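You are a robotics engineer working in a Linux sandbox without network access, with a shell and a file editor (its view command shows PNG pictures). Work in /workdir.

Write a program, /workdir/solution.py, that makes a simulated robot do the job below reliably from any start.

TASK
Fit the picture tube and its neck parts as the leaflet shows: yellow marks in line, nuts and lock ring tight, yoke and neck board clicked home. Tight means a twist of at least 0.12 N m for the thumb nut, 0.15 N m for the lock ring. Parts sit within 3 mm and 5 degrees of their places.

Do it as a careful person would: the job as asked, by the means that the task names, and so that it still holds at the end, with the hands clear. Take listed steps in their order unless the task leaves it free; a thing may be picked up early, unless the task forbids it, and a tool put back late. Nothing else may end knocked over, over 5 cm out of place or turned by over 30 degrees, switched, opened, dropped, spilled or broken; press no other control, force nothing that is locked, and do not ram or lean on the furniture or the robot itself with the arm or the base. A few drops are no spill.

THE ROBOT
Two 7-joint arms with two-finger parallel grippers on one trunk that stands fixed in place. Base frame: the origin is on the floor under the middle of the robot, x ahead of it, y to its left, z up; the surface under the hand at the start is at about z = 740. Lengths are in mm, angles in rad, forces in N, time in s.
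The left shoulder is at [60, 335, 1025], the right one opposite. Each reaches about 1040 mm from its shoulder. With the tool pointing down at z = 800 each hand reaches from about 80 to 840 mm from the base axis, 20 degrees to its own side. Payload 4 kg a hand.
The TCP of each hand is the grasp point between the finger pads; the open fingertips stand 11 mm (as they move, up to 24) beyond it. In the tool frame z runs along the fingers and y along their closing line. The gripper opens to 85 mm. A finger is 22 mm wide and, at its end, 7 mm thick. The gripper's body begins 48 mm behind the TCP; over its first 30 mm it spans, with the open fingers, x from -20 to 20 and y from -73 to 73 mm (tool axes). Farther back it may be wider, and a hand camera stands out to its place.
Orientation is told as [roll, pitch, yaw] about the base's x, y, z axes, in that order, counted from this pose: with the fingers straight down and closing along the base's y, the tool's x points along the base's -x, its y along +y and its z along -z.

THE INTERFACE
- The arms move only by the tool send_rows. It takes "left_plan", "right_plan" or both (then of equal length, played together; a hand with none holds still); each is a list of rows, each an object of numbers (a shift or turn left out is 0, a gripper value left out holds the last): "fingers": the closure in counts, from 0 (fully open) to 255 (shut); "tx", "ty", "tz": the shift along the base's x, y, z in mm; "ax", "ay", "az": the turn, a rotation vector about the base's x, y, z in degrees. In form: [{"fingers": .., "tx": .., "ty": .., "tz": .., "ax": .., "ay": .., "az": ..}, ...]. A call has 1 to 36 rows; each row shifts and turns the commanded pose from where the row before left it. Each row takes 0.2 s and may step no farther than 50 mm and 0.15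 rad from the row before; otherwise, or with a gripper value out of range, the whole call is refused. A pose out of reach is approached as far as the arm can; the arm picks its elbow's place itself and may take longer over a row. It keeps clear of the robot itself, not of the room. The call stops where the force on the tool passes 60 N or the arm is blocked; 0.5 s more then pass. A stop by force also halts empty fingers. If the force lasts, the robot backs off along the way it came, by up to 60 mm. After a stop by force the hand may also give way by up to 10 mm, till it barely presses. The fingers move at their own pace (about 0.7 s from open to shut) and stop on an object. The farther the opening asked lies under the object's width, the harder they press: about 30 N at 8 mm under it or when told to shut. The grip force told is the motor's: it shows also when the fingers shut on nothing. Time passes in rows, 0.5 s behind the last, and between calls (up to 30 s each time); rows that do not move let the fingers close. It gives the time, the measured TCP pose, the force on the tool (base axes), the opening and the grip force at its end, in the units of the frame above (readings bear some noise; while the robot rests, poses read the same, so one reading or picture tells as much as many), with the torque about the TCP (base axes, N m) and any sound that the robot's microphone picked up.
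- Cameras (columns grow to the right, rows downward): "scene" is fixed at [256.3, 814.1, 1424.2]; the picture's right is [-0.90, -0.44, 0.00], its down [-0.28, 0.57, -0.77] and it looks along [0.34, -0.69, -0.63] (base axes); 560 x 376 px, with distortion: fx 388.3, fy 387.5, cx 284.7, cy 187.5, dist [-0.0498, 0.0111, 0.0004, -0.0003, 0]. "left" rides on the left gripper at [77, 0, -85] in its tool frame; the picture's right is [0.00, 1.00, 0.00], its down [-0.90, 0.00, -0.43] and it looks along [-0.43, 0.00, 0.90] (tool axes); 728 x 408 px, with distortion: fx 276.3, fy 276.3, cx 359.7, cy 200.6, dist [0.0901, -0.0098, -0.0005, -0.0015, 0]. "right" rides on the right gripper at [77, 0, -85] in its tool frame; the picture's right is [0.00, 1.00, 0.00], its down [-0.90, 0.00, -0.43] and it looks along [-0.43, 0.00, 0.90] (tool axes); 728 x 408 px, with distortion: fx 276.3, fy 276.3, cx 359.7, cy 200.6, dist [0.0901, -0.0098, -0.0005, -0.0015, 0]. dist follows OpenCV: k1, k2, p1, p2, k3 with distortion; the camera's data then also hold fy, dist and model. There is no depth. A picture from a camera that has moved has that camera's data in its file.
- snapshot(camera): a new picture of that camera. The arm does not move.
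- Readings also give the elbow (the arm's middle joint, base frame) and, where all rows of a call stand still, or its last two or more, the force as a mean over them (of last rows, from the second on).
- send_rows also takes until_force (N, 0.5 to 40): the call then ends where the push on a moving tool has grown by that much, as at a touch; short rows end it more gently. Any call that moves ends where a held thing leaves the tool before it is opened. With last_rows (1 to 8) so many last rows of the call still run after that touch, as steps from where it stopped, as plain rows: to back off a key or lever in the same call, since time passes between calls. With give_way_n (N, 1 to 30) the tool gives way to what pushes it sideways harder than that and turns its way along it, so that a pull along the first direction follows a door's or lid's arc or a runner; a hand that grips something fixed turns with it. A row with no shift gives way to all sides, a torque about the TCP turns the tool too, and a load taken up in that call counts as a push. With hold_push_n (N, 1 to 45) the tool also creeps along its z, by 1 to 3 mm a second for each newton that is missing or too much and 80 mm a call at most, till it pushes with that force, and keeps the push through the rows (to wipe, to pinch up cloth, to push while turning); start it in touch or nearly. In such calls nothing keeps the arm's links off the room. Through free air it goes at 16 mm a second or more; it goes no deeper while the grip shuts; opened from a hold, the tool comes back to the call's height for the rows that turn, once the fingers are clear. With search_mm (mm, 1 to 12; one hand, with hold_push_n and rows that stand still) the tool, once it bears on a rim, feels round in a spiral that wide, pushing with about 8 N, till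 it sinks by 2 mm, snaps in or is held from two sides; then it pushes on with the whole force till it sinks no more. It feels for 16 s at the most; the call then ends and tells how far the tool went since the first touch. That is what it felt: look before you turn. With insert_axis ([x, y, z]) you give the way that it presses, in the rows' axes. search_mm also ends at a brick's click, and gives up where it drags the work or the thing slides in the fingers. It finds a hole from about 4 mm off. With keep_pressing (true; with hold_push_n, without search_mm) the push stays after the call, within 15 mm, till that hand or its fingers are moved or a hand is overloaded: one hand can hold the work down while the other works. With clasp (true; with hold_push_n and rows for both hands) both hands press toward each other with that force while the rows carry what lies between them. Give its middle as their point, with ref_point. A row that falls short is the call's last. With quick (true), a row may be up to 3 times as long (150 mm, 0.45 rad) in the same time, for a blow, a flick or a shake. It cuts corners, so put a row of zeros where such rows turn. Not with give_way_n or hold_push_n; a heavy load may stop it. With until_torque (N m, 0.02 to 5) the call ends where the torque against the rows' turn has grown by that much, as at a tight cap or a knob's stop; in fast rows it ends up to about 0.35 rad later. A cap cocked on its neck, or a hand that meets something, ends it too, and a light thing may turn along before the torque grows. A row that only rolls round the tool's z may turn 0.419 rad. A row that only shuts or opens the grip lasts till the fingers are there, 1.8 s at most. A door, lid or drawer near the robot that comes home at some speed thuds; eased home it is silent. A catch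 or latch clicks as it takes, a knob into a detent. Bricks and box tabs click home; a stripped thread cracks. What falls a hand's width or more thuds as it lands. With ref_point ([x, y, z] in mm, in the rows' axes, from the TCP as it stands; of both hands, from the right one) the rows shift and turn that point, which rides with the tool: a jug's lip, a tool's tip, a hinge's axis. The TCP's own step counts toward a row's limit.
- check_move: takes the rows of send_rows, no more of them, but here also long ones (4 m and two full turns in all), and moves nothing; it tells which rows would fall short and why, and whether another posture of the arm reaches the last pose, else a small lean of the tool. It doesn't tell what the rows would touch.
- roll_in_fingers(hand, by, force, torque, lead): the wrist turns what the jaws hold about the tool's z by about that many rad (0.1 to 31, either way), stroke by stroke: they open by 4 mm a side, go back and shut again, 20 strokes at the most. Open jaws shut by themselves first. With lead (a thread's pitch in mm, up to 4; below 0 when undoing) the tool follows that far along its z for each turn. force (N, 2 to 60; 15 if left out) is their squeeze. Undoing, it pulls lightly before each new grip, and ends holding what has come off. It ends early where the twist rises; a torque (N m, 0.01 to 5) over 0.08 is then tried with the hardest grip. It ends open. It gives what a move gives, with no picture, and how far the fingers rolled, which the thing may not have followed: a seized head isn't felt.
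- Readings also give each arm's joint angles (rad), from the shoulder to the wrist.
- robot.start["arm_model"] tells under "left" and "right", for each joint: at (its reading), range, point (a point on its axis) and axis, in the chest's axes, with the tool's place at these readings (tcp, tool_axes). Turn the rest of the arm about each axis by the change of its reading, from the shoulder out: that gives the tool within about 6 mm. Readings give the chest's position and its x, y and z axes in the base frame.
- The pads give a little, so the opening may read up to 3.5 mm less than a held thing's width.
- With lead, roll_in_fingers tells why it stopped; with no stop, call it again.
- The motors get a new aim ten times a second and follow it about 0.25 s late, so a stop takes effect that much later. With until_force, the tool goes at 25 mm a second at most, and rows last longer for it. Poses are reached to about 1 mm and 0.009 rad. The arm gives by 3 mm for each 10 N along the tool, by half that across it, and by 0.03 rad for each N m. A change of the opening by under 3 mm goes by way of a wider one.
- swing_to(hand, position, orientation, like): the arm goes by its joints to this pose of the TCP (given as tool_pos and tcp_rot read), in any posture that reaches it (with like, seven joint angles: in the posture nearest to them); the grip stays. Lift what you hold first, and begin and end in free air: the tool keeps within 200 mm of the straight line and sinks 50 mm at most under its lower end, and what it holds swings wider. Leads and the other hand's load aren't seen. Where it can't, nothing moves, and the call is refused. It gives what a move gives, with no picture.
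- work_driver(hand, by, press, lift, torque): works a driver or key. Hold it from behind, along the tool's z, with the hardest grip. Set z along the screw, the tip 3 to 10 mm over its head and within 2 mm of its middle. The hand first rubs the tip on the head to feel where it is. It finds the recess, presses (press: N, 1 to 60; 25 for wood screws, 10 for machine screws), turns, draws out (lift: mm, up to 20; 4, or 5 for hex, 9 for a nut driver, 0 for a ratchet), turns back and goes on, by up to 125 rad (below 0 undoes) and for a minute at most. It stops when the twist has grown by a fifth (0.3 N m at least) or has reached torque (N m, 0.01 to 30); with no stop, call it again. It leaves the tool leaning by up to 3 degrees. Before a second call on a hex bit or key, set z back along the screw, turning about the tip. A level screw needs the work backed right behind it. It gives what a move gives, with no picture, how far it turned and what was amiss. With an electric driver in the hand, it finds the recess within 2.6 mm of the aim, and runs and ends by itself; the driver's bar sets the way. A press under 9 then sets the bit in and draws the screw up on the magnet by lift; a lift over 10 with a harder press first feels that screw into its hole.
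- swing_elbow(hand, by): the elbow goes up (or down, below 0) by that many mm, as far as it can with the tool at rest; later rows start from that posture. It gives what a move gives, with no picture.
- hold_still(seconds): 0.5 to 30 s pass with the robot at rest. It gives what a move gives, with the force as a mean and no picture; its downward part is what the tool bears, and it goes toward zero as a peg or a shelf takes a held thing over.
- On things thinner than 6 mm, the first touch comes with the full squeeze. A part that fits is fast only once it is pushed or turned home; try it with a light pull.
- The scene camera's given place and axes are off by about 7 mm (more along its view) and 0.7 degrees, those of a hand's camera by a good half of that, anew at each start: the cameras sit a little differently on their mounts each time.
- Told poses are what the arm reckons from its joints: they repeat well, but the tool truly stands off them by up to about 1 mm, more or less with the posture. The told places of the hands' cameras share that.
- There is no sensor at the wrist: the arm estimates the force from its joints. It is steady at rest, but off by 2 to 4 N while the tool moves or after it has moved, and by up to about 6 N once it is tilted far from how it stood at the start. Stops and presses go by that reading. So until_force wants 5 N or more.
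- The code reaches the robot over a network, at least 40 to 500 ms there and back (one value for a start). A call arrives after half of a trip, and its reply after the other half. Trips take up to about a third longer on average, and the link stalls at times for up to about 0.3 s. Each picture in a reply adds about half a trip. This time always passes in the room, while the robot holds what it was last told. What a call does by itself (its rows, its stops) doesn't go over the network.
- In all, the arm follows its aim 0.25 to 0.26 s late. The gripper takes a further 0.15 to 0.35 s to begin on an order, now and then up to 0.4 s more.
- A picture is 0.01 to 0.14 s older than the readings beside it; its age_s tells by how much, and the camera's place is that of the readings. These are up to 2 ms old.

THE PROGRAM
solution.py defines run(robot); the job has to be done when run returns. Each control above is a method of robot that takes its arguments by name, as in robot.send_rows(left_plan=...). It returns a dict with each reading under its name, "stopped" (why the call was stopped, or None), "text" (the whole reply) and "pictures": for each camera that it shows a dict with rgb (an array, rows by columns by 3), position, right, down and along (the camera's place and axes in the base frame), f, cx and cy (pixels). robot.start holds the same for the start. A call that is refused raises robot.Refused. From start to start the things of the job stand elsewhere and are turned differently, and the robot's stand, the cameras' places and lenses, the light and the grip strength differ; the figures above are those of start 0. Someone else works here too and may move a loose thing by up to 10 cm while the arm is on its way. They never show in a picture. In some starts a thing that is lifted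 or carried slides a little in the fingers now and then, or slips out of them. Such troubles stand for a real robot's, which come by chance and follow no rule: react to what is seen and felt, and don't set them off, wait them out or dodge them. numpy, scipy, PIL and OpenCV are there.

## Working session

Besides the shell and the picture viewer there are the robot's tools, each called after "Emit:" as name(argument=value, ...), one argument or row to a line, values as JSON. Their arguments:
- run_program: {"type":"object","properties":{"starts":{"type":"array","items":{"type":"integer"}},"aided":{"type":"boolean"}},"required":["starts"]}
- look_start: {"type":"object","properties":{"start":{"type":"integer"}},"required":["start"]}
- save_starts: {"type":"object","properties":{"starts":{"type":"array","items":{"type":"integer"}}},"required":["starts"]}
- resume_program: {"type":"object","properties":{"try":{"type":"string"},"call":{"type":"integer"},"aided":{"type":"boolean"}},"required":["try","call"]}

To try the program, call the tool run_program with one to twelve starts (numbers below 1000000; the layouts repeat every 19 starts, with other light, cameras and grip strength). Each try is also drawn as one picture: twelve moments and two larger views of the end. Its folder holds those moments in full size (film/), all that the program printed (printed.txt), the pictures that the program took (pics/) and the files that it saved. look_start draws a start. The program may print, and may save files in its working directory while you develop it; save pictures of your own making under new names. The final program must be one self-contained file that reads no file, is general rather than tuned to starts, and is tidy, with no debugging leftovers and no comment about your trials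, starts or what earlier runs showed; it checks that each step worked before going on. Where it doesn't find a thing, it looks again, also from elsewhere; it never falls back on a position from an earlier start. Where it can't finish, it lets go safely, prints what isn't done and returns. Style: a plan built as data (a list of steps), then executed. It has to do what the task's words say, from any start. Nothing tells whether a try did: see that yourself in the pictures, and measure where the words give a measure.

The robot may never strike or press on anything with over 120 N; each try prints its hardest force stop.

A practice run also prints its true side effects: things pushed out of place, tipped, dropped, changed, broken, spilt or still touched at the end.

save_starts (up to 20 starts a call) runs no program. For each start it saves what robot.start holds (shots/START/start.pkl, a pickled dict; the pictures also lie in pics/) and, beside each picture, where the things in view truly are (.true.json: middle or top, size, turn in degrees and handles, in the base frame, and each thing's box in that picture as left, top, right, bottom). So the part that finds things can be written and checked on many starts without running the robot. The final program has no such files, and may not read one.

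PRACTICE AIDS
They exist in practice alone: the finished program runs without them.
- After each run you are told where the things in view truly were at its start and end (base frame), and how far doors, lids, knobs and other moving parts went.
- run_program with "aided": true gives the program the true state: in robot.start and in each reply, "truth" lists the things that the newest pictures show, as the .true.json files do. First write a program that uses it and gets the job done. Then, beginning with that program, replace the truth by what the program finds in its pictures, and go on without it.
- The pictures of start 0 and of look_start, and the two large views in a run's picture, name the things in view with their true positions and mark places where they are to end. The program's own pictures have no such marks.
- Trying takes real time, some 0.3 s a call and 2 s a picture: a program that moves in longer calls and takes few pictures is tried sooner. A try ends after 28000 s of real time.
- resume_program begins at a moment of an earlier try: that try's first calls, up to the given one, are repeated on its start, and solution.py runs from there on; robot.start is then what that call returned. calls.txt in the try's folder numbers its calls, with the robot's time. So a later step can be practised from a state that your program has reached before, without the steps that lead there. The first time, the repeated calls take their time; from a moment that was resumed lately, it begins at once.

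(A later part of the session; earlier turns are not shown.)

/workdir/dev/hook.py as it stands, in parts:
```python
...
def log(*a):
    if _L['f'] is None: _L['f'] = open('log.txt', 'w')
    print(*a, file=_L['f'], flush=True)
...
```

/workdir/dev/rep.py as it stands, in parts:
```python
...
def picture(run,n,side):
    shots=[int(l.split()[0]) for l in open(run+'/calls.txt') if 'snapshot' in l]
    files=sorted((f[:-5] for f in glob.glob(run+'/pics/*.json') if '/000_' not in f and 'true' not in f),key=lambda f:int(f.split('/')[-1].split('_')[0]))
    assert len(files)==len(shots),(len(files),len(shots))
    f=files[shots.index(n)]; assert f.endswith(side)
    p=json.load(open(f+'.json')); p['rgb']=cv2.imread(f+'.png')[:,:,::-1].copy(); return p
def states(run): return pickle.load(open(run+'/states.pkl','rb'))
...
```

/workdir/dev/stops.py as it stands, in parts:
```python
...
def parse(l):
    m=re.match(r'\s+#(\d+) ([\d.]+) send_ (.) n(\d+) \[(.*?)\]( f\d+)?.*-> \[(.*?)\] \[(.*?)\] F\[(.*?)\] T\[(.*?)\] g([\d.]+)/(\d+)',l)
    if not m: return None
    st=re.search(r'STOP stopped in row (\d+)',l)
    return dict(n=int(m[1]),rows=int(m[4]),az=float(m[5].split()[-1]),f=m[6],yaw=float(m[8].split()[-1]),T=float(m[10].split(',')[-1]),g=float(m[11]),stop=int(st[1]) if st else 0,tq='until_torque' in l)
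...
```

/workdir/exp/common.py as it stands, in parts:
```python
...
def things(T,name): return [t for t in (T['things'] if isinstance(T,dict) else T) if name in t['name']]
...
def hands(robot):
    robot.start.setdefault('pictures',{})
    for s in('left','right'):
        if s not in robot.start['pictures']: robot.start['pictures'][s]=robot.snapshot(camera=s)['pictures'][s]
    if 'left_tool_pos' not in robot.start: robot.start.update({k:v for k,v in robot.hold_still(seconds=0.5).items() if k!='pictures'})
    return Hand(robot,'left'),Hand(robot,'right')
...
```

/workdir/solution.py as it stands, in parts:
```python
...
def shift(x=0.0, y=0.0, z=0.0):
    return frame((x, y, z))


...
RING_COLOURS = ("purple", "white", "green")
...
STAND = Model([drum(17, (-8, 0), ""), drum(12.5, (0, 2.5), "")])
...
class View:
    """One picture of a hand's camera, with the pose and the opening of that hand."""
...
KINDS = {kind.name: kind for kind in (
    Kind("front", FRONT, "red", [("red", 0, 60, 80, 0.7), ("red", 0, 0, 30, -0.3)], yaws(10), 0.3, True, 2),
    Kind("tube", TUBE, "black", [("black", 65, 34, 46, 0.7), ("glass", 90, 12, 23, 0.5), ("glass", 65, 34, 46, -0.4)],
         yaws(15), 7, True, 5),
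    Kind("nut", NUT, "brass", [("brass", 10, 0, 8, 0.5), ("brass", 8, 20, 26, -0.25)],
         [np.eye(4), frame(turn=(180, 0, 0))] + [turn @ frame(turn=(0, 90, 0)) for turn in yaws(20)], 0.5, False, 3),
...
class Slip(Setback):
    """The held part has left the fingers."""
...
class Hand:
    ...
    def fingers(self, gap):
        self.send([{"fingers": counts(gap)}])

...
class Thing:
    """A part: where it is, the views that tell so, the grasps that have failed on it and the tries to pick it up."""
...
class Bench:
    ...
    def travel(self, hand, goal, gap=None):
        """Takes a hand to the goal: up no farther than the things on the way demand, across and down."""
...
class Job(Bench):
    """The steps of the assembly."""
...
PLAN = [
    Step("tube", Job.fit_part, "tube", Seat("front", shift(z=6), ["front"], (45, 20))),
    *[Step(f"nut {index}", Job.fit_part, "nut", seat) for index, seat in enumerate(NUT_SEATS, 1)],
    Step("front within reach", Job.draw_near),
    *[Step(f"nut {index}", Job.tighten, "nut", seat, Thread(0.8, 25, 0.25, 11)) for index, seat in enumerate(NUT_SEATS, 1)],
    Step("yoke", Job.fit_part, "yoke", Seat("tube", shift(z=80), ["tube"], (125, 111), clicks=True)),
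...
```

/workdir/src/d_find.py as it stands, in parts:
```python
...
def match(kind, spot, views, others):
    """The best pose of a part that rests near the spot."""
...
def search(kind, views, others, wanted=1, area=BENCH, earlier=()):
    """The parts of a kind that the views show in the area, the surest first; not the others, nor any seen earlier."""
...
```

```bash
cd /workdir && ls -la dev && cat dev/build.py && python3 -c "import ast;ast.parse(open('solution.py').read())" && grep -n "TAB_PINCH\|STAND" solution.py | head; ls runs/026_start91; sed -n 1,5p runs/025_start87/calls.txt; grep -n "^45[5-9]\|^46[0-4]" runs/025_start87/calls.txt | cut -c1-160
```

```text
total 23780
drwxr-xr-x  2 agent agent    4096 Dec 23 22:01 .
drwxr-xr-x 10 agent agent    4096 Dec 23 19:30 ..
-rw-r--r--  1 agent agent    3855 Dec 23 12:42 base.py
-rw-r--r--  1 agent agent     192 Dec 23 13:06 build.py
-rw-r--r--  1 agent agent    1381 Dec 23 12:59 cal1.pkl
-rw-r--r--  1 agent agent    2112 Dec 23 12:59 cal2.pkl
-rw-r--r--  1 agent agent    2100 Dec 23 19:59 chaos.py
-rw-r--r--  1 agent agent    1265 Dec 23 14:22 data.py
-rw-r--r--  1 agent agent    4571 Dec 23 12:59 dims.py
-rw-r--r--  1 agent agent    2823 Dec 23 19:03 drop.py
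-rw-r--r--  1 agent agent    7074 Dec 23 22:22 hook.py
-rw-r--r--  1 agent agent    1142 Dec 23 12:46 kin0.py
-rw-r--r--  1 agent agent     277 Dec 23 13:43 last.sh
-rw-r--r--  1 agent agent 1465553 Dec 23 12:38 lf0.png
-rw-r--r--  1 agent agent 1546323 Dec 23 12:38 lf1.png
-rw-r--r--  1 agent agent 1526714 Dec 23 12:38 lf2.png
-rw-r--r--  1 agent agent 1517268 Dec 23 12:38 lf3.png
-rw-r--r--  1 agent agent 1554778 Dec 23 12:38 lf4.png
-rw-r--r--  1 agent agent 1479836 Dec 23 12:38 lf5.png
-rw-r--r--  1 agent agent 1348510 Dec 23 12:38 lf6.png
-rw-r--r--  1 agent agent 1389036 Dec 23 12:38 lf7.png
-rw-r--r--  1 agent agent 1408503 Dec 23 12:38 lf8.png
-rw-r--r--  1 agent agent 1404031 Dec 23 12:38 lf9.png
-rw-r--r--  1 agent agent    1428 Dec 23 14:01 lib.py
-rw-r--r--  1 agent agent     820 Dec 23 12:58 m1.py
-rw-r--r--  1 agent agent    1621 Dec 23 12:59 m2.py
-rw-r--r--  1 agent agent    1162 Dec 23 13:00 m3.py
-rw-r--r--  1 agent agent    2770 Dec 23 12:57 measure.py
-rw-r--r--  1 agent agent    1369 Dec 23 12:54 mont.py
-rw-r--r--  1 agent agent    6033 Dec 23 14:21 mounts.pkl
-rw-r--r--  1 agent agent    2215 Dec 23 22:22 rep.py
-rw-r--r--  1 agent agent 3418170 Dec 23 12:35 sheet0.png
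-rw-r--r--  1 agent agent 2970388 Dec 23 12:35 sheet1.png
-rw-r--r--  1 agent agent    1266 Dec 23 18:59 stops.py
-rw-r--r--  1 agent agent     408 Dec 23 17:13 strokes.sh
-rw-r--r--  1 agent agent     899 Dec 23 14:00 t1.py
-rw-r--r--  1 agent agent     977 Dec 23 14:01 t2.py
-rw-r--r--  1 agent agent     563 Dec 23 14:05 t3.py
-rw-r--r--  1 agent agent    1315 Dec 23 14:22 t4.py
-rw-r--r--  1 agent agent    1129 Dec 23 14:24 t5.py
-rw-r--r--  1 agent agent     644 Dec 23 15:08 t6.py
-rw-r--r--  1 agent agent     782 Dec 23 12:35 tab.py
-rw-r--r--  1 agent agent    1114 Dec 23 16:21 tc.py
-rw-r--r--  1 agent agent    2274 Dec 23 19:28 tf.py
-rw-r--r--  1 agent agent     608 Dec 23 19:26 tg.py
-rw-r--r--  1 agent agent     928 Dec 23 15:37 th.py
-rw-r--r--  1 agent agent    3201 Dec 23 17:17 tp.py
-rw-r--r--  1 agent agent     708 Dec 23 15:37 track.py
-rw-r--r--  1 agent agent    1107 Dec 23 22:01 turns.py
-rw-r--r--  1 agent agent    1180 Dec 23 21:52 tw.py
-rw-r--r--  1 agent agent     864 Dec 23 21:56 tw2.py
-rw-r--r--  1 agent agent 1210464 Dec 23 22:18 v.png
-rw-r--r--  1 agent agent 1910230 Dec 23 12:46 v2.png
import glob,sys
src=''.join(open(f).read() for f in sorted(glob.glob('/workdir/src/[a-z]_*.py')))
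for f in sys.argv[1:]: src+='\n\n'+open(f).read()
open('/workdir/solution.py','w').write(src)
285:STAND = Model([drum(17, (-8, 0), ""), drum(12.5, (0, 2.5), "")])
1024:TAB_PINCH = Grip((0.7, 0), 7, 18, 0, (0, 180), (0, 15, 30), 0, out=32)
1038:    **{colour + " ring": [TAB_PINCH, WALL_PINCH] for colour in RING_COLOURS},
1201:        self.stands = [(STAND, shift(*thing.pose[:3, 3])) for thing in self.things if thing.grip is RING_GRIP]
calls.txt
film
film.png
pics
printed.txt
solution.py
1 1.4 s send_rows
2 2.5 s send_rows
3 7.2 s swing_to
4 10.4 s swing_to
5 11.4 s send_rows
455:455 1157.7 s send_rows
456:456 1159.3 s send_rows
457:457 1161.0 s send_rows
458:458 1163.9 s send_rows
459:459 1169.5 s send_rows
460:460 1169.9 s snapshot
461:461 1175.9 s send_rows
462:462 1176.2 s snapshot
463:463 1180.1 s send_rows
464:464 1180.4 s snapshot
```

```bash
cd /workdir && cat > dev/mkresume.py <<'E'
# usage: mkresume.py run n  -> dev/state.py : makes Job.survey restore the state kept at call n
exec(open('/workdir/dev/rep.py').read())
import base64,zlib
run,n=sys.argv[1],int(sys.argv[2])
sts=states(run); st=[s for s in sts if s['n']<=n][-1]; step=[s for s in sts if s['n']<=n and s['tag']=='step'][-1]['step']
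first=sts[0]
stands=[shift(*p[:3,3]) for nm,p,*_ in first['things'] if nm.split()[0] in RING_COLOURS]
pics={}
for k,side,gap in st['overview']+[v for t in st['things'] for v in t[3]]:
    p=picture(run,k,side); p['rgb']=cv2.imencode('.jpg',p['rgb'],[cv2.IMWRITE_JPEG_QUALITY,98,cv2.IMWRITE_JPEG_SAMPLING_FACTOR,cv2.IMWRITE_JPEG_SAMPLING_FACTOR_444])[1].tobytes(); pics[k]=p
blob=base64.b64encode(pickle.dumps((st,stands,pics,step),protocol=4)).decode()
open('/workdir/dev/state.py','w').write('''import base64
_st,_stands,_pics,_step=pickle.loads(base64.b64decode("%s"))
del PLAN[:_step]
def _restore(job,wanted):
    cache={}
    for H,h in zip(job.hands,_st['hands']): H.eye.mount=h['mount'].copy(); H.eye.grey=h['grey']; H.grip=h['grip']
    def view(n,side,gap):
        if n not in cache:
            p=dict(_pics[n]); p['rgb']=cv2.imdecode(np.frombuffer(p['rgb'],np.uint8),1); cache[n]=View(job.hands[side=='left'].eye,p,gap)
        return cache[n]
    for name,pose,fitted,vs,sh in _st['things']:
        t=Thing(KINDS[name],pose.copy()); t.views=[view(*v) for v in vs]; t.fitted=fitted; job.things.append(t)
    for H,h in zip(job.hands,_st['hands']):
        if h['held'] is not None: H.held=job.things[h['held']]
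    job.active=job.hands[_st['active']]; job.overview=[view(*v) for v in _st['overview']]
    job.seated={k:job.things[v] for k,v in _st['seated'].items() if v is not None}; job.stands=[(STAND,p) for p in _stands]
Job.survey=_restore
'''%blob)
print('state at',st['n'],st['tag'],'step',step,len(blob))
E
cat > dev/ringdrop.py <<'E'
# ---- development: each ring is let go over the ring board a few times
_rng = np.random.default_rng(int(time.time() * 1000) % 100000)
PLAN[:] = [s for s in PLAN if s.action is Job.fit_part and s.part.split()[0] in RING_COLOURS]
_drops = {}
_put = Job.put
def _chaos(self, hand, seat, goal):
    th = hand.held; label = _cur['step'].label
    if _drops.get(label, 0) >= 2: return _put(self, hand, seat, goal)
    _drops[label] = _drops.get(label, 0) + 1
    a, b = (self.stands[i][1][:3, 3] for i in _rng.choice(len(self.stands), 2, replace=False))
    at = a + (b - a) * _rng.uniform(0, 1) + np.r_[_rng.normal(size=2) * 10, _rng.uniform(25, 70)]
    pose = hand.pose @ hand.grip
    self.travel(hand, shift(*(at - pose[:3, 3])) @ hand.pose); hand.held = None; hand.fingers(th.grip.opening); hand.held = th
    log('DROP', label, at); raise Slip('injected')
Job.put = _chaos
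_cur = {}
_perform2 = Job.perform
def _p2(self, step, *a, **k):
    _cur['step'] = step; return _perform2(self, step, *a, **k) or True
Job.perform = _p2
E
python3 dev/mkresume.py runs/025_start87 463 && python3 dev/build.py dev/hook.py dev/state.py dev/ringdrop.py && python3 -c "
import importlib.util,time
t=time.time(); s=importlib.util.spec_from_file_location('s','solution.py'); m=importlib.util.module_from_spec(s); s.loader.exec_module(m); print([x.label for x in m.PLAN], time.time()-t)"
```

```text
state at 463 sight step 13 2853532
['white ring 1', 'white ring 2', 'green ring 1', 'green ring 2'] 0.4792940616607666
```

Emit:
resume_program(
  try="025_start87",
  call=463,
  aided=true,
)

```text
start 87: the program ran to its end; ended at 2141 s after 397 calls; force stops 0; side effects: none; picture: runs/027_start87/film.png
truly, at the start (base frame, mm): television front middle [617.0, -40.0, 760.0], turned 113.0 degrees; picture tube middle [680.0, 283.0, 846.0], turned 20.0 degrees; purple magnet ring middle [491.0, -256.0, 758.0], turned 80.0 degrees; purple magnet ring middle [549.0, -354.0, 758.0], turned -100.0 degrees; white magnet ring middle [430.0, -256.0, 758.0], turned 92.0 degrees; white magnet ring middle [490.0, -354.0, 758.0], turned -88.0 degrees; green magnet ring middle [431.0, -354.0, 758.0], turned -76.0 degrees; green magnet ring middle [549.0, -256.0, 758.0], turned 104.0 degrees; thumb nut middle [459.0, 252.0, 747.0], turned 95.0 degrees; thumb nut middle [543.0, 316.0, 757.0], turned 56.0 degrees; thumb nut middle [432.0, 368.0, 749.0], turned 92.0 degrees; thumb nut middle [424.0, 25.0, 749.0], turned -98.0 degrees; deflection yoke middle [537.0, -468.0, 777.0], turned 92.0 degrees; lock ring middle [400.0, -182.0, 746.0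], turned 116.0 degrees; neck board middle [682.0, -418.0, 754.0], turned -129.0 degrees; ring board middle [560.0, -305.0, 749.0], turned -90.0 degrees
truly, at the end (base frame, mm): television front middle [616.0, -37.0, 760.0], turned 112.0 degrees; picture tube middle [627.0, -61.0, 839.0], turned 113.0 degrees; purple magnet ring middle [624.0, -57.0, 864.0], turned 133.0 degrees; purple magnet ring middle [622.0, -61.0, 868.0], turned -168.0 degrees; white magnet ring middle [626.0, -65.0, 872.0], turned -107.0 degrees; white magnet ring middle [630.0, -64.0, 876.0], turned -47.0 degrees; green magnet ring middle [631.0, -60.0, 880.0], turned 12.0 degrees; green magnet ring middle [627.0, -56.0, 884.0], turned 73.0 degrees; thumb nut middle [715.0, -110.0, 777.0], turned 155.0 degrees; thumb nut middle [654.0, 38.0, 777.0], turned 11.0 degrees; thumb nut middle [597.0, -159.0, 777.0], turned 59.0 degrees; thumb nut middle [536.0, -11.0, 777.0], turned -119.0 degrees; deflection yoke middle [627.0, -61.0, 863.0], turned 113.0 degrees; lock ring middle [400.0, -182.0, 746.0], turned 116.0 degrees; neck board middle [682.0, -418.0, 754.0], turned -129.0 degrees; pilot bulb middle [650.0, 460.0, 765.0], turned -90.0 degrees
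white ring 1: the white ring slipped from the fingers
white ring 1: injected
white ring 1: the fingers didn't close on the white ring
white ring 1: injected
white ring 2: injected
white ring 2: injected
white ring 2: the fingers didn't close on the white ring
green ring 1: injected
green ring 1: the fingers didn't close on the green ring
green ring 1: the green ring isn't where it was
green ring 1: injected
green ring 2: the fingers didn't close on the green ring
green ring 2: the fingers didn't close on the green ring
green ring 2: the fingers didn't close on the green ring
green ring 2: injected
green ring 2: injected
green ring 2: the fingers didn't close on the green ring
green ring 2: the fingers didn't close on the green ring
green ring 2: the fingers didn't close on the green ring
Done.
calls 397 time 2140.9 cpu 183
```

```bash
cd /workdir && grep -v '^   #' runs/027_start87/log.txt | grep -v 'check_work\|check_held' | cut -c1-150 | sed 's/ cpu.*//; s/(np.float64.*//' | head -150
```

```text
STEP white ring 1 fit_part #0 t0
   choose right direct=False lean 0 heading 67>67 strain 0.15 0.07
   sight @2 white ring [ 460.8 -230.8  749.4] y85.2 t0.0 | err [-0.2  0.2 -0.6] dy0 truetilt 0 foot 748.0 moved [1.1 0.1] 0.99(c0.99 e1.00) 0.99(c0.99
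   choose right direct=False lean 0 heading 67>67 strain 0.16 0.07
   sight @4 white ring [ 461.5 -231.   750.3] y84.7 t0.0 | err [0.5 0.  0.3] dy-0 truetilt 0 foot 748.0 moved [1.1 0.5] 0.96(c0.97 e0.98) 0.96(c0.97 e
   grasp
   set_down
   set_down SETBACK the white ring slipped from the fingers @9  
   seek
   choose None
   sight @17 white ring [504.1  64.7 777.1] y-4.0 t70.5 | err [ 51.1 201.7  35.1] dy-101 truetilt 0 foot 740.0 moved [ 97.4 139.6] 0.34(c0.55 e0.22) 0
   choose left direct=False lean 0 heading 284>274 strain 0.56 0.00
   sight @21 white ring [367.7  -3.8 758. ] y147.0 t44.8 | err [-85.3 133.2  16. ] dy50 truetilt 0 foot 740.0 moved [150.1 175.7] 0.62(c0.93 e0.33) 0.
   choose left direct=True lean 15 heading 53>116 strain 0.53 0.13
   sight NOTSEEN @23 white ring [367.7  -3.8 758. ] y147.0 t44.8 | err [-85.3 133.2  16. ] dy50 truetilt 0 foot 740.0 moved [0. 0.] 0.49(c0.72 e0.35) 
   choose left direct=True lean 15 heading 53>116 strain 0.53 0.13
   sight @25 white ring [ 452.5 -138.   742. ] y97.5 t0.0 | err [-0.5 -1.   0. ] dy0 truetilt 0 foot 740.0 moved [159.8  65.8] 0.76(c0.82 e0.86) 0.76(
   choose right direct=True lean 0 heading 237>32 strain 0.14 0.95
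   sight @28 white ring [ 454.  -138.5  742. ] y96.9 t0.0 | err [ 1.  -1.5  0. ] dy-0 truetilt 0 foot 740.0 moved [1.6 0.6] 0.78(c0.85 e0.82) 0.46(c0.
   choose right direct=True lean 0 heading 236>32 strain 0.14 0.95
   sight @30 white ring [ 453.  -136.4  742. ] y97.0 t0.0 | err [0.  0.6 0. ] dy-0 truetilt 0 foot 740.0 moved [2.3 0.1] 0.94(c0.94 e1.00) 0.82(c0.88 
   grasp
DROP white ring 1 [ 522.2 -291.5  797. ]
   seek
   choose right direct=False lean 0 heading 228>223 strain 0.00 0.04
   sight @43 white ring [ 520.9 -287.6  749.2] y96.3 t0.0 | err [-0.1  0.4 -0.8] dy-1 truetilt 0 foot 748.0 moved [1.6 0.4] 0.87(c0.89 e0.95) 0.93(c0.
   choose right direct=False lean 0 heading 77>72 strain 0.00 0.02
   sight @45 white ring [ 521.4 -287.6  750.3] y96.1 t0.0 | err [0.4 0.4 0.3] dy-1 truetilt 0 foot 748.0 moved [1.2 0.2] 0.91(c0.93 e0.96) 0.80(c0.86 
   grasp
   grasp SETBACK the fingers didn't close on the white ring @51  
   find_work
   choose right direct=False lean 0 heading 212>209 strain 0.00 0.06
   sight @59 white ring [ 525.6 -286.3  761.7] y92.0 t53.2 | err [-0.4  0.7 11.7] dy-3 truetilt 0 foot 748.0 moved [16.2 53.4] 0.70(c0.85 e0.66) 0.59(
   choose left direct=False lean 15 heading 117>295 strain 0.03 0.82
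   sight @62 white ring [ 525.6 -288.3  747. ] y95.4 t0.0 | err [-0.4 -1.3 -3. ] dy0 truetilt 0 foot 748.0 moved [19.1 53.3] 0.65(c0.87 e0.50) 0.62(c0
   choose right direct=False lean 0 heading 227>223 strain 0.00 0.04
   sight @65 white ring [ 525.7 -287.1  749.9] y95.2 t0.0 | err [-0.3 -0.1 -0.1] dy0 truetilt 0 foot 748.0 moved [3.2 0.2] 0.84(c0.88 e0.90) 0.82(c0.8
   choose right direct=False lean 0 heading 226>223 strain 0.00 0.04
   sight @67 white ring [ 525.6 -287.3  749.5] y94.8 t0.0 | err [-0.4 -0.3 -0.5] dy-0 truetilt 0 foot 748.0 moved [0.5 0.3] 0.91(c0.92 e0.97) 0.86(c0.
   grasp
   set_down
   choose right direct=True lean 0 heading 72>212 strain 0.10 0.00
   sight @76 white ring [429.4 -84.7 742. ] y121.2 t0.0 | err [0.4 0.3 0. ] dy0 truetilt 0 foot 740.0 moved [0.9 1.2] 0.78(c0.84 e0.85) 0.76(c0.82 e0.
   choose right direct=True lean 0 heading 73>212 strain 0.10 0.00
   sight @78 white ring [429.7 -84.8 742. ] y121.0 t0.0 | err [0.7 0.2 0. ] dy-0 truetilt 0 foot 740.0 moved [0.2 0.3] 0.80(c0.86 e0.86) 0.78(c0.84 e0
   grasp
DROP white ring 1 [ 509.4 -256.1  825. ]
   seek
   choose right direct=True lean 0 heading 155>272 strain 0.00 0.00
   sight @90 white ring [ 508.5 -252.   756.9] y119.8 t17.1 | err [ 0.5  0.  -0.1] dy1 truetilt 19 foot 746.0 moved [0.4 1.9] 0.87(c0.89 e0.94) 0.82(c
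   choose right direct=True lean 0 heading 154>272 strain 0.00 0.00
   sight @92 white ring [ 508.7 -252.1  757.2] y120.0 t19.5 | err [ 0.7 -0.1  0.2] dy1 truetilt 19 foot 746.0 moved [0.2 2.5] 0.84(c0.89 e0.89) 0.89(c
   grasp
   put
   check_seated @108 white ring [625.6 -64.6 872.3] y-107.4 t0.2 | err [-0.4  0.4  0.3] dy-0 truetilt 0 foot 870.0 0.98(c0.98 e1.00) 0.80(c0.88 e0.81)
STEP white ring 2 fit_part #108 t1490
   choose right direct=True lean 0 heading 49>62 strain 0.52 0.20
   sight @110 white ring [ 490.1 -354.   757.8] y-88.1 t0.0 | err [ 0.1  1.  -0.2] dy-0 truetilt 0 foot 756.0 moved [1.5 0. ] 0.98(c0.98 e1.00) 0.98(c
   choose right direct=True lean 0 heading 49>62 strain 0.52 0.20
   sight @112 white ring [ 490.4 -354.   757.7] y-88.4 t0.0 | err [ 0.4  1.  -0.3] dy-0 truetilt 0 foot 756.0 moved [0.3 0.3] 0.98(c0.98 e0.99) 0.97(c
   grasp
DROP white ring 2 [ 460.5 -258.9  803.1]
   seek
   choose right direct=True lean 0 heading 66>92 strain 0.18 0.00
   sight @124 white ring [ 460.  -263.2  759.5] y-88.3 t0.0 | err [-0.   0.8 -1.5] dy-0 truetilt 0 foot 759.0 moved [2.2 0.1] 0.81(c0.87 e0.86) 0.88(c
   choose right direct=True lean 0 heading 66>92 strain 0.18 0.00
   sight @126 white ring [ 460.4 -263.8  760.8] y-88.3 t0.0 | err [ 0.4  0.2 -0.2] dy-0 truetilt 0 foot 759.0 moved [1.5 0. ] 0.79(c0.87 e0.80) 0.79(c
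   grasp
DROP white ring 2 [ 474.4 -314.2  796.9]
   seek
   choose right direct=True lean 0 heading 67>92 strain 0.55 0.00
   sight @138 white ring [ 472.6 -318.3  753.6] y-88.2 t9.8 | err [ 0.6  0.7 -0.4] dy-0 truetilt 10 foot 747.0 moved [1.  0.7] 0.80(c0.86 e0.85) 0.67(
   choose right direct=True lean 0 heading 66>92 strain 0.56 0.00
   sight @140 white ring [ 472.8 -318.6  754.2] y-88.4 t10.6 | err [0.8 0.4 0.2] dy-0 truetilt 10 foot 747.0 moved [0.7 1.2] 0.77(c0.85 e0.82) 0.81(c0
   grasp
   grasp SETBACK the fingers didn't close on the white ring @145  
   find_work
   choose right direct=False lean 0 heading 124>130 strain 0.17 0.03
   sight @153 white ring [ 472.9 -318.2  752.5] y-93.7 t9.4 | err [-1.1  0.8 -1.5] dy1 truetilt 10 foot 747.0 moved [1.7 5.5] 0.80(c0.87 e0.84) 0.80(c
   choose left direct=True lean 15 heading 155>183 strain 0.00 0.00
   sight @156 white ring [ 472.9 -318.8  753.8] y-91.3 t11.2 | err [-1.1  0.2 -0.2] dy4 truetilt 10 foot 747.0 moved [1.3 3. ] 0.78(c0.90 e0.73) 0.71(
   choose left direct=True lean 15 heading 157>183 strain 0.08 0.00
   sight @158 white ring [ 472.7 -319.6  753.4] y-94.6 t11.1 | err [-1.3 -0.6 -0.6] dy0 truetilt 10 foot 747.0 moved [0.9 3.2] 1.00(c1.00 e0.99) 0.86(
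   grasp
   put
   check_seated @175 white ring [628.6 -65.  876.3] y-47.4 t0.1 | err [-1.4 -1.   0.3] dy-0 truetilt 0 foot 874.0 0.88(c0.95 e0.87) 0.71(c0.83 e0.70) 
STEP green ring 1 fit_part #175 t1645
   choose right direct=True lean 0 heading 260>152 strain 0.00 0.00
   sight @178 green ring [ 549.1 -254.8  760.1] y104.4 t0.0 | err [-0.9 -0.8  2.1] dy0 truetilt 0 foot 756.0 moved [0.5 0.7] 0.83(c0.94 e0.78) 0.84(c0
   choose right direct=True lean 0 heading 261>152 strain 0.00 0.00
   sight @180 green ring [ 550.6 -253.9  758.4] y103.9 t0.0 | err [0.6 0.1 0.4] dy-0 truetilt 0 foot 756.0 moved [2.4 0.5] 0.88(c0.97 e0.81) 0.92(c0.9
   grasp
DROP green ring 1 [ 425.7 -344.1  789.7]
   seek
   choose right direct=True lean 0 heading 271>152 strain 0.36 0.00
   sight @196 green ring [ 423.9 -339.5  762.3] y105.1 t0.0 | err [-0.1  0.5  0.3] dy0 truetilt 0 foot 760.0 moved [1.  0.2] 0.67(c0.81 e0.67) 0.68(c0
   choose right direct=True lean 0 heading 272>152 strain 0.37 0.00
   sight @198 green ring [ 424.  -339.6  761.8] y106.0 t5.7 | err [-0.   0.4 -0.2] dy1 truetilt 0 foot 760.0 moved [0.3 5.7] 0.65(c0.83 e0.57) 0.51(c0
   grasp
   grasp SETBACK the fingers didn't close on the green ring @203  
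   choose right direct=True lean 0 heading 238>122 strain 0.54 0.00
   sight NOTSEEN @205 green ring [ 424.  -339.6  761.8] y106.0 t5.7 | err [-6.  -1.6 -1.2] dy-0 truetilt 7 foot 758.0 moved [0. 0.] 0.41(c0.70 e0.17) 
   find_work
   choose right direct=True lean 0 heading 91>152 strain 0.37 0.00
   sight @213 green ring [ 430.5 -354.   758.4] y-76.5 t0.0 | err [-3.5  0.  -0.6] dy-2 truetilt 7 foot 754.0 moved [0.9 0.2] 0.73(c0.84 e0.73) 0.73(c
   choose right direct=True lean 0 heading 91>152 strain 0.37 0.00
   sight @215 green ring [ 434.6 -353.   760.4] y-74.6 t0.0 | err [0.6 1.  1.4] dy-1 truetilt 7 foot 754.0 moved [4.6 1.9] 0.52(c0.75 e0.40) 0.66(c0.8
   grasp
DROP green ring 1 [ 520.4 -331.5  784.3]
   seek
   choose right direct=True lean 0 heading 91>152 strain 0.00 0.00
   sight @229 green ring [ 435.3 -351.7  757.2] y-74.6 t9.8 | err [-0.7  1.3 -1.8] dy-1 truetilt 9 foot 753.0 moved [2.6 2.6] 0.80(c0.86 e0.85) 0.97(c
   choose right direct=True lean 0 heading 62>122 strain 0.23 0.00
   sight @231 green ring [ 436.  -352.3  758.6] y-74.3 t9.0 | err [-0.   0.7 -0.4] dy-0 truetilt 9 foot 753.0 moved [1.5 2.7] 0.78(c0.86 e0.82) 0.79(c
   grasp
   put
   check_seated @248 green ring [631.  -59.3 880.6] y12.6 t0.1 | err [-0.   0.7  0.6] dy1 truetilt 0 foot 878.0 0.94(c0.98 e0.92) 0.76(c0.87 e0.76) 0.
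STEP green ring 2 fit_part #248 t1824
   seek
   choose right direct=False lean 0 heading 101>97 strain 0.00 0.00
   sight @254 green ring [ 519.3 -320.1  749.6] y105.5 t0.0 | err [-0.7 -0.1 -0.4] dy1 truetilt 0 foot 748.0 moved [0.8 0.2] 0.79(c0.85 e0.84) 0.80(c0
   choose right direct=False lean 0 heading 100>97 strain 0.01 0.00
   sight @256 green ring [ 519.8 -320.1  750.3] y105.2 t0.0 | err [-0.2 -0.1  0.3] dy0 truetilt 0 foot 748.0 moved [0.8 0.3] 0.76(c0.87 e0.74) 0.76(c0
   grasp
   set_down
   choose right direct=True lean 0 heading 265>212 strain 0.00 0.02
   sight @267 green ring [420.4 103.1 742. ] y149.5 t0.0 | err [0.4 0.1 0. ] dy-1 truetilt 0 foot 740.0 moved [0.6 0.6] 0.95(c0.98 e0.94) 0.96(c0.98 e
   choose right direct=True lean 0 heading 265>212 strain 0.00 0.02
   sight @269 green ring [420.6 103.6 742. ] y149.7 t0.0 | err [0.6 0.6 0. ] dy-0 truetilt 0 foot 740.0 moved [0.6 0.2] 0.79(c0.87 e0.82) 0.79(c0.87 e
   grasp
   grasp SETBACK the fingers didn't close on the green ring @273  
   choose right direct=True lean 0 heading 235>182 strain 0.00 0.02
   sight @275 green ring [420.7 103.7 742. ] y149.8 t0.0 | err [ 0.7 -0.3  0. ] dy-0 truetilt 0 foot 740.0 moved [0.1 0.2] 0.80(c0.87 e0.83) 0.80(c0.8
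   choose right direct=True lean 0 heading 235>182 strain 0.00 0.02
   sight @277 green ring [420.7 103.9 742. ] y150.0 t0.0 | err [ 0.7 -0.1  0. ] dy-0 truetilt 0 foot 740.0 moved [0.2 0.1] 0.78(c0.86 e0.81) 0.78(c0.8
   grasp
   grasp SETBACK the fingers didn't close on the green ring @282  
   choose right direct=True lean 0 heading 295>242 strain 0.13 0.02
   sight @284 green ring [420.6 103.4 742. ] y150.2 t0.0 | err [ 1.6 -0.6  0. ] dy0 truetilt 0 foot 740.0 moved [0.5 0.2] 0.72(c0.86 e0.68) 0.73(c0.87
   choose right direct=True lean 0 heading 295>242 strain 0.14 0.02
   sight @286 green ring [419.2 103.9 742. ] y150.0 t0.0 | err [ 0.2 -0.1  0. ] dy-0 truetilt 0 foot 740.0 moved [1.4 0.2] 0.80(c0.87 e0.84) 0.79(c0.8
   grasp
   grasp SETBACK the fingers didn't close on the green ring @291  
   find_work
   choose right direct=True lean 0 heading 145>92 strain 0.00 0.02
   sight @300 green ring [419.1 104.  742. ] y150.2 t0.0 | err [0.1 0.  0. ] dy0 truetilt 0 foot 740.0 moved [0.2 0.2] 0.78(c0.87 e0.81) 0.80(c0.87 e0
   choose right direct=True lean 0 heading 145>92 strain 0.00 0.02
   sight @302 green ring [419.1 104.2 742. ] y150.0 t0.0 | err [0.1 0.2 0. ] dy0 truetilt 0 foot 740.0 moved [0.2 0.1] 0.74(c0.83 e0.78) 0.73(c0.82 e0
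   grasp
DROP green ring 2 [ 442.4 -338.6  792.6]
```

```bash
cd /workdir && grep -E '^   #(5|6|7|8|9|48|49|50|143|144|200|201|202|270|271|272|278|279|280|281|288|289|290|303|304|305|306|307) ' runs/027_start87/log.txt | cut -c1-215 | sed 's/ q\[.*\]//'; grep -v '^   #' runs/027_start87/log.txt | grep -v 'check_work\|check_held' | cut -c1-130 | sed 's/ cpu.*//; s/(np.float64.*//' | tail -n +151
```

```text
   #5 1190.5 send_ r n1 [ 0.9  0.6  0.7  0.  -0.   0. ]  -> [ 464.1 -203.6  789. ] [ 0.   0.1 85.2] F[ 1.2 -0.7 -0.5] T[0.0, 0.22, -0.03] g18.4/0  
   #6 1192.1 send_ r n4 [ -0.    0.1 -15.8   0.   -0.   -0. ] {'until_force': 8} -> [ 464.5 -203.5  772.6] [ 0.1  0.1 85.2] F[ 1.5 -0.6  0.7] T[-0.05, 0.31, 0.14] g18.4/0  
   #7 1193.7 send_ r n1 [0 0 0 0 0 0] f255  -> [ 464.5 -203.5  773. ] [ 0.   0.1 85.2] F[ 0.9 -0.4  1.6] T[-0.04, 0.22, 0.07] g8.0/27  
   #8 1195.3 send_ r n4 [ 0.  0. 25.  0. -0. -0.]  -> [ 464.  -203.5  798.5] [ 0.   0.1 85.2] F[ 0.9 -0.7 -2.2] T[0.09, 0.2, -0.1] g8.0/28  
   #9 1197.8 send_ r n14 [-57.8 332.4  -8.8   0.   -0.   35.3]  -> [437.4 -47.9 813.1] [  0.1   0.1 102.1] F[ 0.9 -1.7  0.6] T[0.26, 0.18, 0.19] g0.0/20 STOP stopped in row 8 (r
   #48 1348.3 send_ r n3 [  0.5   0.4 -14.5  -0.   -0.   -0. ] {'until_force': 8} -> [ 536.4 -293.9  773.8] [ 0.3 -0.1 81.4] F[-0.2 -0.5 -0.3] T[0.04, 0.11, 0.1] g20.0/0  
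   #49 1350.0 send_ r n1 [0 0 0 0 0 0] f234  -> [ 536.9 -294.   776.2] [ 0.1 -0.1 81.4] F[ 0.1 -0.5 -0.4] T[0.01, 0.04, 0.09] g6.0/0 STOP stopped in row 1 (right hand): the held thing 
   #50 1351.4 send_ r n1 [0 0 0 0 0 0] f194  -> [ 537.  -294.   776.2] [ 0.1 -0.1 81.4] F[ 0.1 -0.5 -1.1] T[0.05, -0.01, 0.13] g20.0/0  
   #143 1574.3 send_ r n1 [0 0 0 0 0 0] f160  -> [ 471.1 -309.5  775.3] [-5.1  9.1 76.4] F[ 0.1 -0.9  0.5] T[0.15, -0.08, 0.05] g32.5/1  
   #144 1575.8 send_ r n1 [0 0 0 0 0 0] f86  -> [ 470.9 -309.5  774.2] [-5.1  9.1 76.4] F[ 0.2 -1.1 -0.1] T[0.18, 0.05, 0.12] g56.4/0  
   #200 1716.8 send_ r n3 [  0.5  -0.3 -13.    0.    0.    0. ] {'until_force': 8} -> [ 424.  -342.3  783.3] [  2.8  -4.7 -89.2] F[ 1.4 -0.7  0.8] T[-0.22, 0.31, 0.11] g56.0/0  
   #201 1718.4 send_ r n1 [0 0 0 0 0 0] f160  -> [ 425.2 -341.7  785.7] [  3.2  -4.7 -89.2] F[1.4 0.2 5.1] T[-0.19, 0.11, 0.08] g32.5/1  
   #202 1720.3 send_ r n1 [0 0 0 0 0 0] f86  -> [ 425.1 -341.7  786.1] [  3.3  -4.6 -89.2] F[ 1.3 -0.4  0. ] T[-0.15, 0.24, 0.05] g56.0/0  
   #270 1877.2 send_ r n3 [  0.4   0.3 -11.8   0.    0.   -0. ] {'until_force': 8} -> [424.4 101.7 763.9] [  0.   -0.2 -45.4] F[ 1.7 -0.8  0.9] T[0.06, 0.21, 0.05] g56.0/0  
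   #271 1878.8 send_ r n1 [0 0 0 0 0 0] f160  -> [425.2 102.8 767.1] [  0.1  -0.1 -45.4] F[ 1.1 -0.8  5.2] T[-0.1, 0.37, 0.07] g32.0/0  
   #272 1880.7 send_ r n1 [0 0 0 0 0 0] f86  -> [425.2 102.7 767. ] [  0.   -0.2 -45.4] F[ 1.3 -0.2  0.2] T[-0.06, 0.37, 0.02] g56.0/0  
   #278 1891.5 send_ r n3 [ -0.5   0.4 -11.8  -0.   -0.    0. ] {'until_force': 8} -> [423.7 101.9 764.2] [ -0.2   0.3 -75.4] F[1.9 0.3 1.6] T[-0.03, 0.35, 0.09] g56.0/0  
   #279 1892.5 send_ r n1 [ 0.9 -0.3 -0.5 -0.  -0.  -0. ]  -> [425.3 101.3 764.3] [ -0.2   0.3 -75.4] F[1.4 0.5 0.5] T[-0.21, 0.4, 0.05] g56.0/0  
   #280 1894.1 send_ r n1 [0 0 0 0 0 0] f160  -> [426.5 102.2 767.2] [ -0.1   0.3 -75.4] F[ 2.  -0.5  5.1] T[-0.21, 0.24, 0.13] g32.0/0  
   #281 1895.9 send_ r n1 [0 0 0 0 0 0] f86  -> [426.3 102.1 767. ] [ -0.3   0.2 -75.4] F[ 0.9 -0.6  0. ] T[0.02, 0.18, 0.01] g56.0/0  
   #288 1907.5 send_ r n3 [ -0.4  -0.1 -12.    0.   -0.    0. ] {'until_force': 8} -> [422.6 101.6 764.3] [ -0.1   0.2 -14.7] F[ 1.1 -0.5  1.3] T[-0.04, 0.24, 0.17] g56.0/0  
   #289 1909.2 send_ r n1 [0 0 0 0 0 0] f160  -> [423.9 102.2 767.1] [ -0.1   0.1 -14.7] F[ 1.4 -0.7  5.1] T[-0.16, 0.41, 0.12] g31.2/0  
   #290 1911.0 send_ r n1 [0 0 0 0 0 0] f86  -> [423.7 102.2 767.1] [ -0.1   0.2 -14.7] F[ 1.4 -0.7 -0.1] T[-0.01, 0.38, 0.08] g56.0/0  
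   #303 1944.1 send_ r n3 [  0.3  -0.1 -12.6  -0.   -0.   -0. ] {'until_force': 8} -> [422.9 101.5 762.8] [  -0.1   -0.2 -165. ] F[ 0.3 -0.4  0.9] T[0.17, 0.15, 0.19] g56.0/0  
   #304 1945.2 send_ r n1 [ 0.1  0.5  0.9 -0.  -0.  -0. ]  -> [423.3 101.5 764.7] [  -0.1   -0.1 -165. ] F[ 0.8 -0.8  0.8] T[0.23, 0.25, 0.12] g56.4/0  
   #305 1946.5 send_ r n1 [-0.3  0.5 -1.  -0.  -0.  -0. ]  -> [422.7 102.7 763.1] [  -0.1   -0.1 -164.9] F[ 0.8 -1.   0.3] T[0.16, 0.19, 0.1] g56.0/0  
   #306 1948.2 send_ r n1 [0 0 0 0 0 0] f160  -> [422.8 102.6 763.3] [  -0.1   -0.1 -165. ] F[ 1.3 -0.8  0.5] T[0.05, 0.19, 0.11] g40.4/24  
   #307 1950.1 send_ r n4 [ 0.  0. 25. -0. -0. -0.]  -> [423.5 102.8 788.2] [  -0.1   -0.1 -164.9] F[ 0.9 -1.2  0.5] T[0.1, 0.13, -0.03] g40.4/24  
   seek
   choose right direct=True lean 0 heading 183>92 strain 0.00 0.02
   sight @315 green ring [ 440.9 -335.5  756.7] y145.0 t18.1 | err [-0.1  0.5 -0.3] dy1 truetilt 20 foot 746.0 moved [0.1 2.8] 0.7
   choose right direct=True lean 8 heading 184>87 strain 0.00 0.00
   sight @317 green ring [ 441.2 -335.9  757.3] y144.8 t18.1 | err [0.2 0.1 0.3] dy1 truetilt 20 foot 746.0 moved [0.9 1.1] 0.77(c
   grasp
DROP green ring 2 [ 536.6 -282.9  826.8]
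   seek
   choose right direct=True lean 0 heading 280>212 strain 0.05 0.02
   sight @332 green ring [ 525.  -284.2  753.6] y116.8 t10.9 | err [-0.  -0.2 -0.4] dy-0 truetilt 12 foot 747.0 moved [1.1 6.8] 0.
   choose right direct=False lean 0 heading 266>267 strain 0.43 0.01
   sight @334 green ring [ 525.5 -284.2  754. ] y116.2 t11.5 | err [ 0.5 -0.2  0. ] dy-1 truetilt 12 foot 747.0 moved [0.6 1.2] 0.
   grasp
   set_down
   choose right direct=True lean 0 heading 282>212 strain 0.10 0.02
   sight @346 green ring [430.1 -86.2 742. ] y155.5 t0.0 | err [ 0.1 -0.2  0. ] dy-1 truetilt 0 foot 740.0 moved [1.3 5.5] 0.78(c0
   choose right direct=True lean 0 heading 287>212 strain 0.09 0.02
   sight @348 green ring [430.2 -85.3 742. ] y156.0 t0.0 | err [0.2 0.7 0. ] dy-0 truetilt 0 foot 740.0 moved [1.  0.5] 0.78(c0.86
   grasp
   grasp SETBACK the fingers didn't close on the green ring @353  
   find_work
   choose right direct=True lean 0 heading 258>182 strain 0.09 0.01
   sight @361 green ring [430.2 -85.3 742. ] y155.8 t0.0 | err [0.2 0.7 0. ] dy-0 truetilt 0 foot 740.0 moved [0.  0.2] 0.79(c0.86
   choose right direct=True lean 0 heading 258>182 strain 0.09 0.01
   sight @363 green ring [430.2 -85.3 742. ] y156.1 t0.0 | err [0.2 0.7 0. ] dy0 truetilt 0 foot 740.0 moved [0.  0.2] 0.76(c0.86 
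   grasp
   grasp SETBACK the fingers didn't close on the green ring @367  
   choose right direct=True lean 0 heading 318>242 strain 0.70 0.01
   sight @369 green ring [430.4 -85.7 742. ] y156.4 t0.0 | err [ 0.4 -0.7  0. ] dy0 truetilt 0 foot 740.0 moved [0.4 0.3] 0.76(c0.
   choose right direct=True lean 0 heading 318>242 strain 0.71 0.01
   sight @371 green ring [430.6 -85.4 742. ] y156.3 t0.0 | err [ 0.6 -0.4  0. ] dy0 truetilt 0 foot 740.0 moved [0.3 0.1] 0.79(c0.
   grasp
   grasp SETBACK the fingers didn't close on the green ring @375  
   choose right direct=True lean 0 heading 168>92 strain 0.09 0.01
   sight @377 green ring [430.5 -85.4 742. ] y156.2 t0.0 | err [0.5 1.6 0. ] dy0 truetilt 0 foot 740.0 moved [0.1 0. ] 0.70(c0.86 
   choose right direct=True lean 0 heading 168>92 strain 0.09 0.01
   sight @379 green ring [429.9 -87.2 742. ] y156.5 t0.0 | err [-0.1 -0.2  0. ] dy1 truetilt 0 foot 740.0 moved [1.9 0.3] 0.76(c0.
   grasp
   put
   check_seated @396 green ring [628.2 -56.2 884.4] y72.5 t0.1 | err [ 1.2 -0.2  0.4] dy-0 truetilt 0 foot 882.0 0.80(c0.92 e0.74)
```

```bash
cd /workdir && python3 - <<'E'
import re,glob
import numpy as np
rows=[]
for f in sorted(glob.glob('runs/02[0-9]_*/log.txt')):
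    L=open(f).read().split('\n'); foot=None; prev=None
    for i,l in enumerate(L):
        m=re.match(r'   sight @\d+ (\w+ ring) .*err \[(.*?)\].*truetilt (\d+) foot ([\d.]+)',l)
        if m: foot=(m.group(1),float(m.group(4)),int(m.group(3)))
        m=re.match(r'   #(\d+) \S+ send_ (.) n(\d+) \[.*?\]( f\d+)?.*?-> \[(.*?)\] \[(.*?)\] F\[(.*?)\].* g([\d.]+)/',l)
        if m:
            z=float(m.group(5).split()[2]); rot=np.array(m.group(6).split(),float)
            if m.group(4)==' f160' and m.group(3)=='1' and prev and prev[1]>50 and foot and 'lock' not in foot[0] and z<800 and foot[2]<3 and np.hypot(*rot[:2])<3:
                rows.append((round(prev[0]-foot[1],1),round(z-prev[0],1),float(m.group(8)),foot[1],m.group(2),f.split('/')[1],m.group(1)))
            prev=(z,float(m.group(8)))
rows.sort()
print(len(rows)); 
for r in rows:
    if r[0]>22.6 or r[2]<38 or r[3]<750: print(r)
print(np.percentile([r[0] for r in rows if r[3]==756],[0,5,50,95,100]))
E
grep -n "finger_tip" -r dev/*.py | head -5
```

```text
85
(22.7, 0.0, 40.5, 756.0, 'r', '021_start35', '387')
(22.7, 0.1, 40.4, 756.0, 'r', '025_start81', '389')
(22.8, 0.0, 40.5, 756.0, 'r', '025_start80', '365')
(22.9, -0.1, 40.3, 756.0, 'r', '021_start41', '313')
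(22.9, 0.1, 40.4, 756.0, 'r', '027_start87', '187')
(22.9, 0.2, 40.8, 756.0, 'r', '022_start43', '139')
(22.9, 0.3, 40.5, 756.0, 'r', '025_start80', '300')
(23.0, -0.1, 40.5, 756.0, 'r', '021_start35', '331')
(23.0, 0.1, 40.5, 756.0, 'r', '021_start35', '351')
(23.0, 0.2, 40.5, 756.0, 'r', '021_start35', '408')
(23.0, 0.4, 40.4, 756.0, 'r', '025_start81', '423')
(23.1, 0.1, 40.3, 756.0, 'r', '021_start41', '423')
(23.1, 0.2, 40.4, 740.0, 'r', '027_start87', '306')
(23.1, 0.2, 40.4, 759.0, 'r', '023_start7', '450')
(23.2, -0.1, 40.5, 756.0, 'r', '021_start35', '429')
(23.3, 0.1, 40.4, 756.0, 'r', '025_start81', '306')
(23.4, 0.0, 40.4, 740.0, 'r', '027_start87', '383')
(23.4, 0.2, 40.4, 756.0, 'r', '025_start81', '324')
(23.5, 0.2, 40.4, 740.0, 'r', '027_start87', '81')
(23.5, 0.2, 40.4, 759.0, 'r', '027_start87', '129')
(23.6, 0.1, 40.4, 756.0, 'r', '025_start81', '372')
(23.6, 3.4, 32.0, 740.0, 'r', '027_start87', '373')
(23.7, -0.4, 40.4, 740.0, 'r', '027_start87', '34')
(23.8, 3.3, 32.0, 740.0, 'r', '027_start87', '351')
(23.9, 3.2, 32.0, 740.0, 'r', '027_start87', '271')
(24.3, 2.8, 31.2, 740.0, 'r', '027_start87', '289')
(24.3, 2.9, 32.0, 740.0, 'r', '027_start87', '280')
(24.3, 3.0, 32.0, 740.0, 'r', '027_start87', '365')
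(24.4, 0.0, 40.4, 756.0, 'r', '025_start81', '410')
[20.5   20.755 22.2   23.245 24.4  ]
dev/tp.py:44:                th=job.seated[step.label]; reach = th.grip.heights[0] + finger_tip(th.grip.width)
```

```bash
cd /workdir && python3 - <<'E'
import re,glob
import numpy as np
rows=[]
for f in sorted(glob.glob('runs/019_*/log.txt')+glob.glob('runs/02[0-15-7]_*/log.txt')):
    L=open(f).read().split('\n'); foot=None; cur=None; k=0
    for i,l in enumerate(L):
        m=re.match(r'   sight @\d+ (.*?) \[.*err \[(.*?)\].*truetilt (\d+) foot ([\d.]+)',l)
        if m: foot=(m.group(1),float(m.group(4)),int(m.group(3)))
        if l.startswith('   grasp') and 'SETBACK' not in l: cur=None; want=True; k+=1
        m=re.match(r'   #(\d+) (\S+) send_ (.) n(\d+) \[.*?\]( f\d+)?.*?-> \[(.*?)\] \[(.*?)\] F\[(.*?)\].* g([\d.]+)/(\d+)',l)
        if m and foot and m.group(5) and m.group(4)=='1' and cur is None and int(m.group(10))>10:
            cur=[f.split('/')[1],k,foot[0],round(float(m.group(6).split()[2])-foot[1],1),m.group(9),m.group(10),float(m.group(2)),int(m.group(1))]
        if m and 'left the' in l or m and 'STOP' in l and 'held thing' in l:
            print(cur,'t+%.1f'%(float(m.group(2))-cur[6]) if cur else '', 'call+%d'%(int(m.group(1))-cur[7]) if cur else '',re.search(r'stopped in row \d+',l).group(0),'of',m.group(4))
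E
```

```text
['019_start20', 4, 'nut', 31.6, '15.7', '36', 173.1, 100] t+4.4 call+2 stopped in row 10 of 22
['021_start32', 10, 'white ring', 21.4, '40.5', '36', 845.9, 365] t+1.6 call+1 stopped in row 4 of 4
['021_start41', 7, 'purple ring', 22.6, '40.3', '29', 809.0, 301] t+3.2 call+2 stopped in row 6 of 15
['025_start81', 12, 'green ring', 24.4, '40.4', '35', 1084.6, 410] t+1.4 call+1 stopped in row 3 of 4
['025_start87', 14, 'white ring', 22.5, '40.4', '22', 1159.3, 456] t+4.6 call+2 stopped in row 11 of 33
['027_start87', 1, 'white ring', 25.0, '8.0', '27', 1193.7, 7] t+4.1 call+2 stopped in row 8 of 14
None   stopped in row 1 of 1
```

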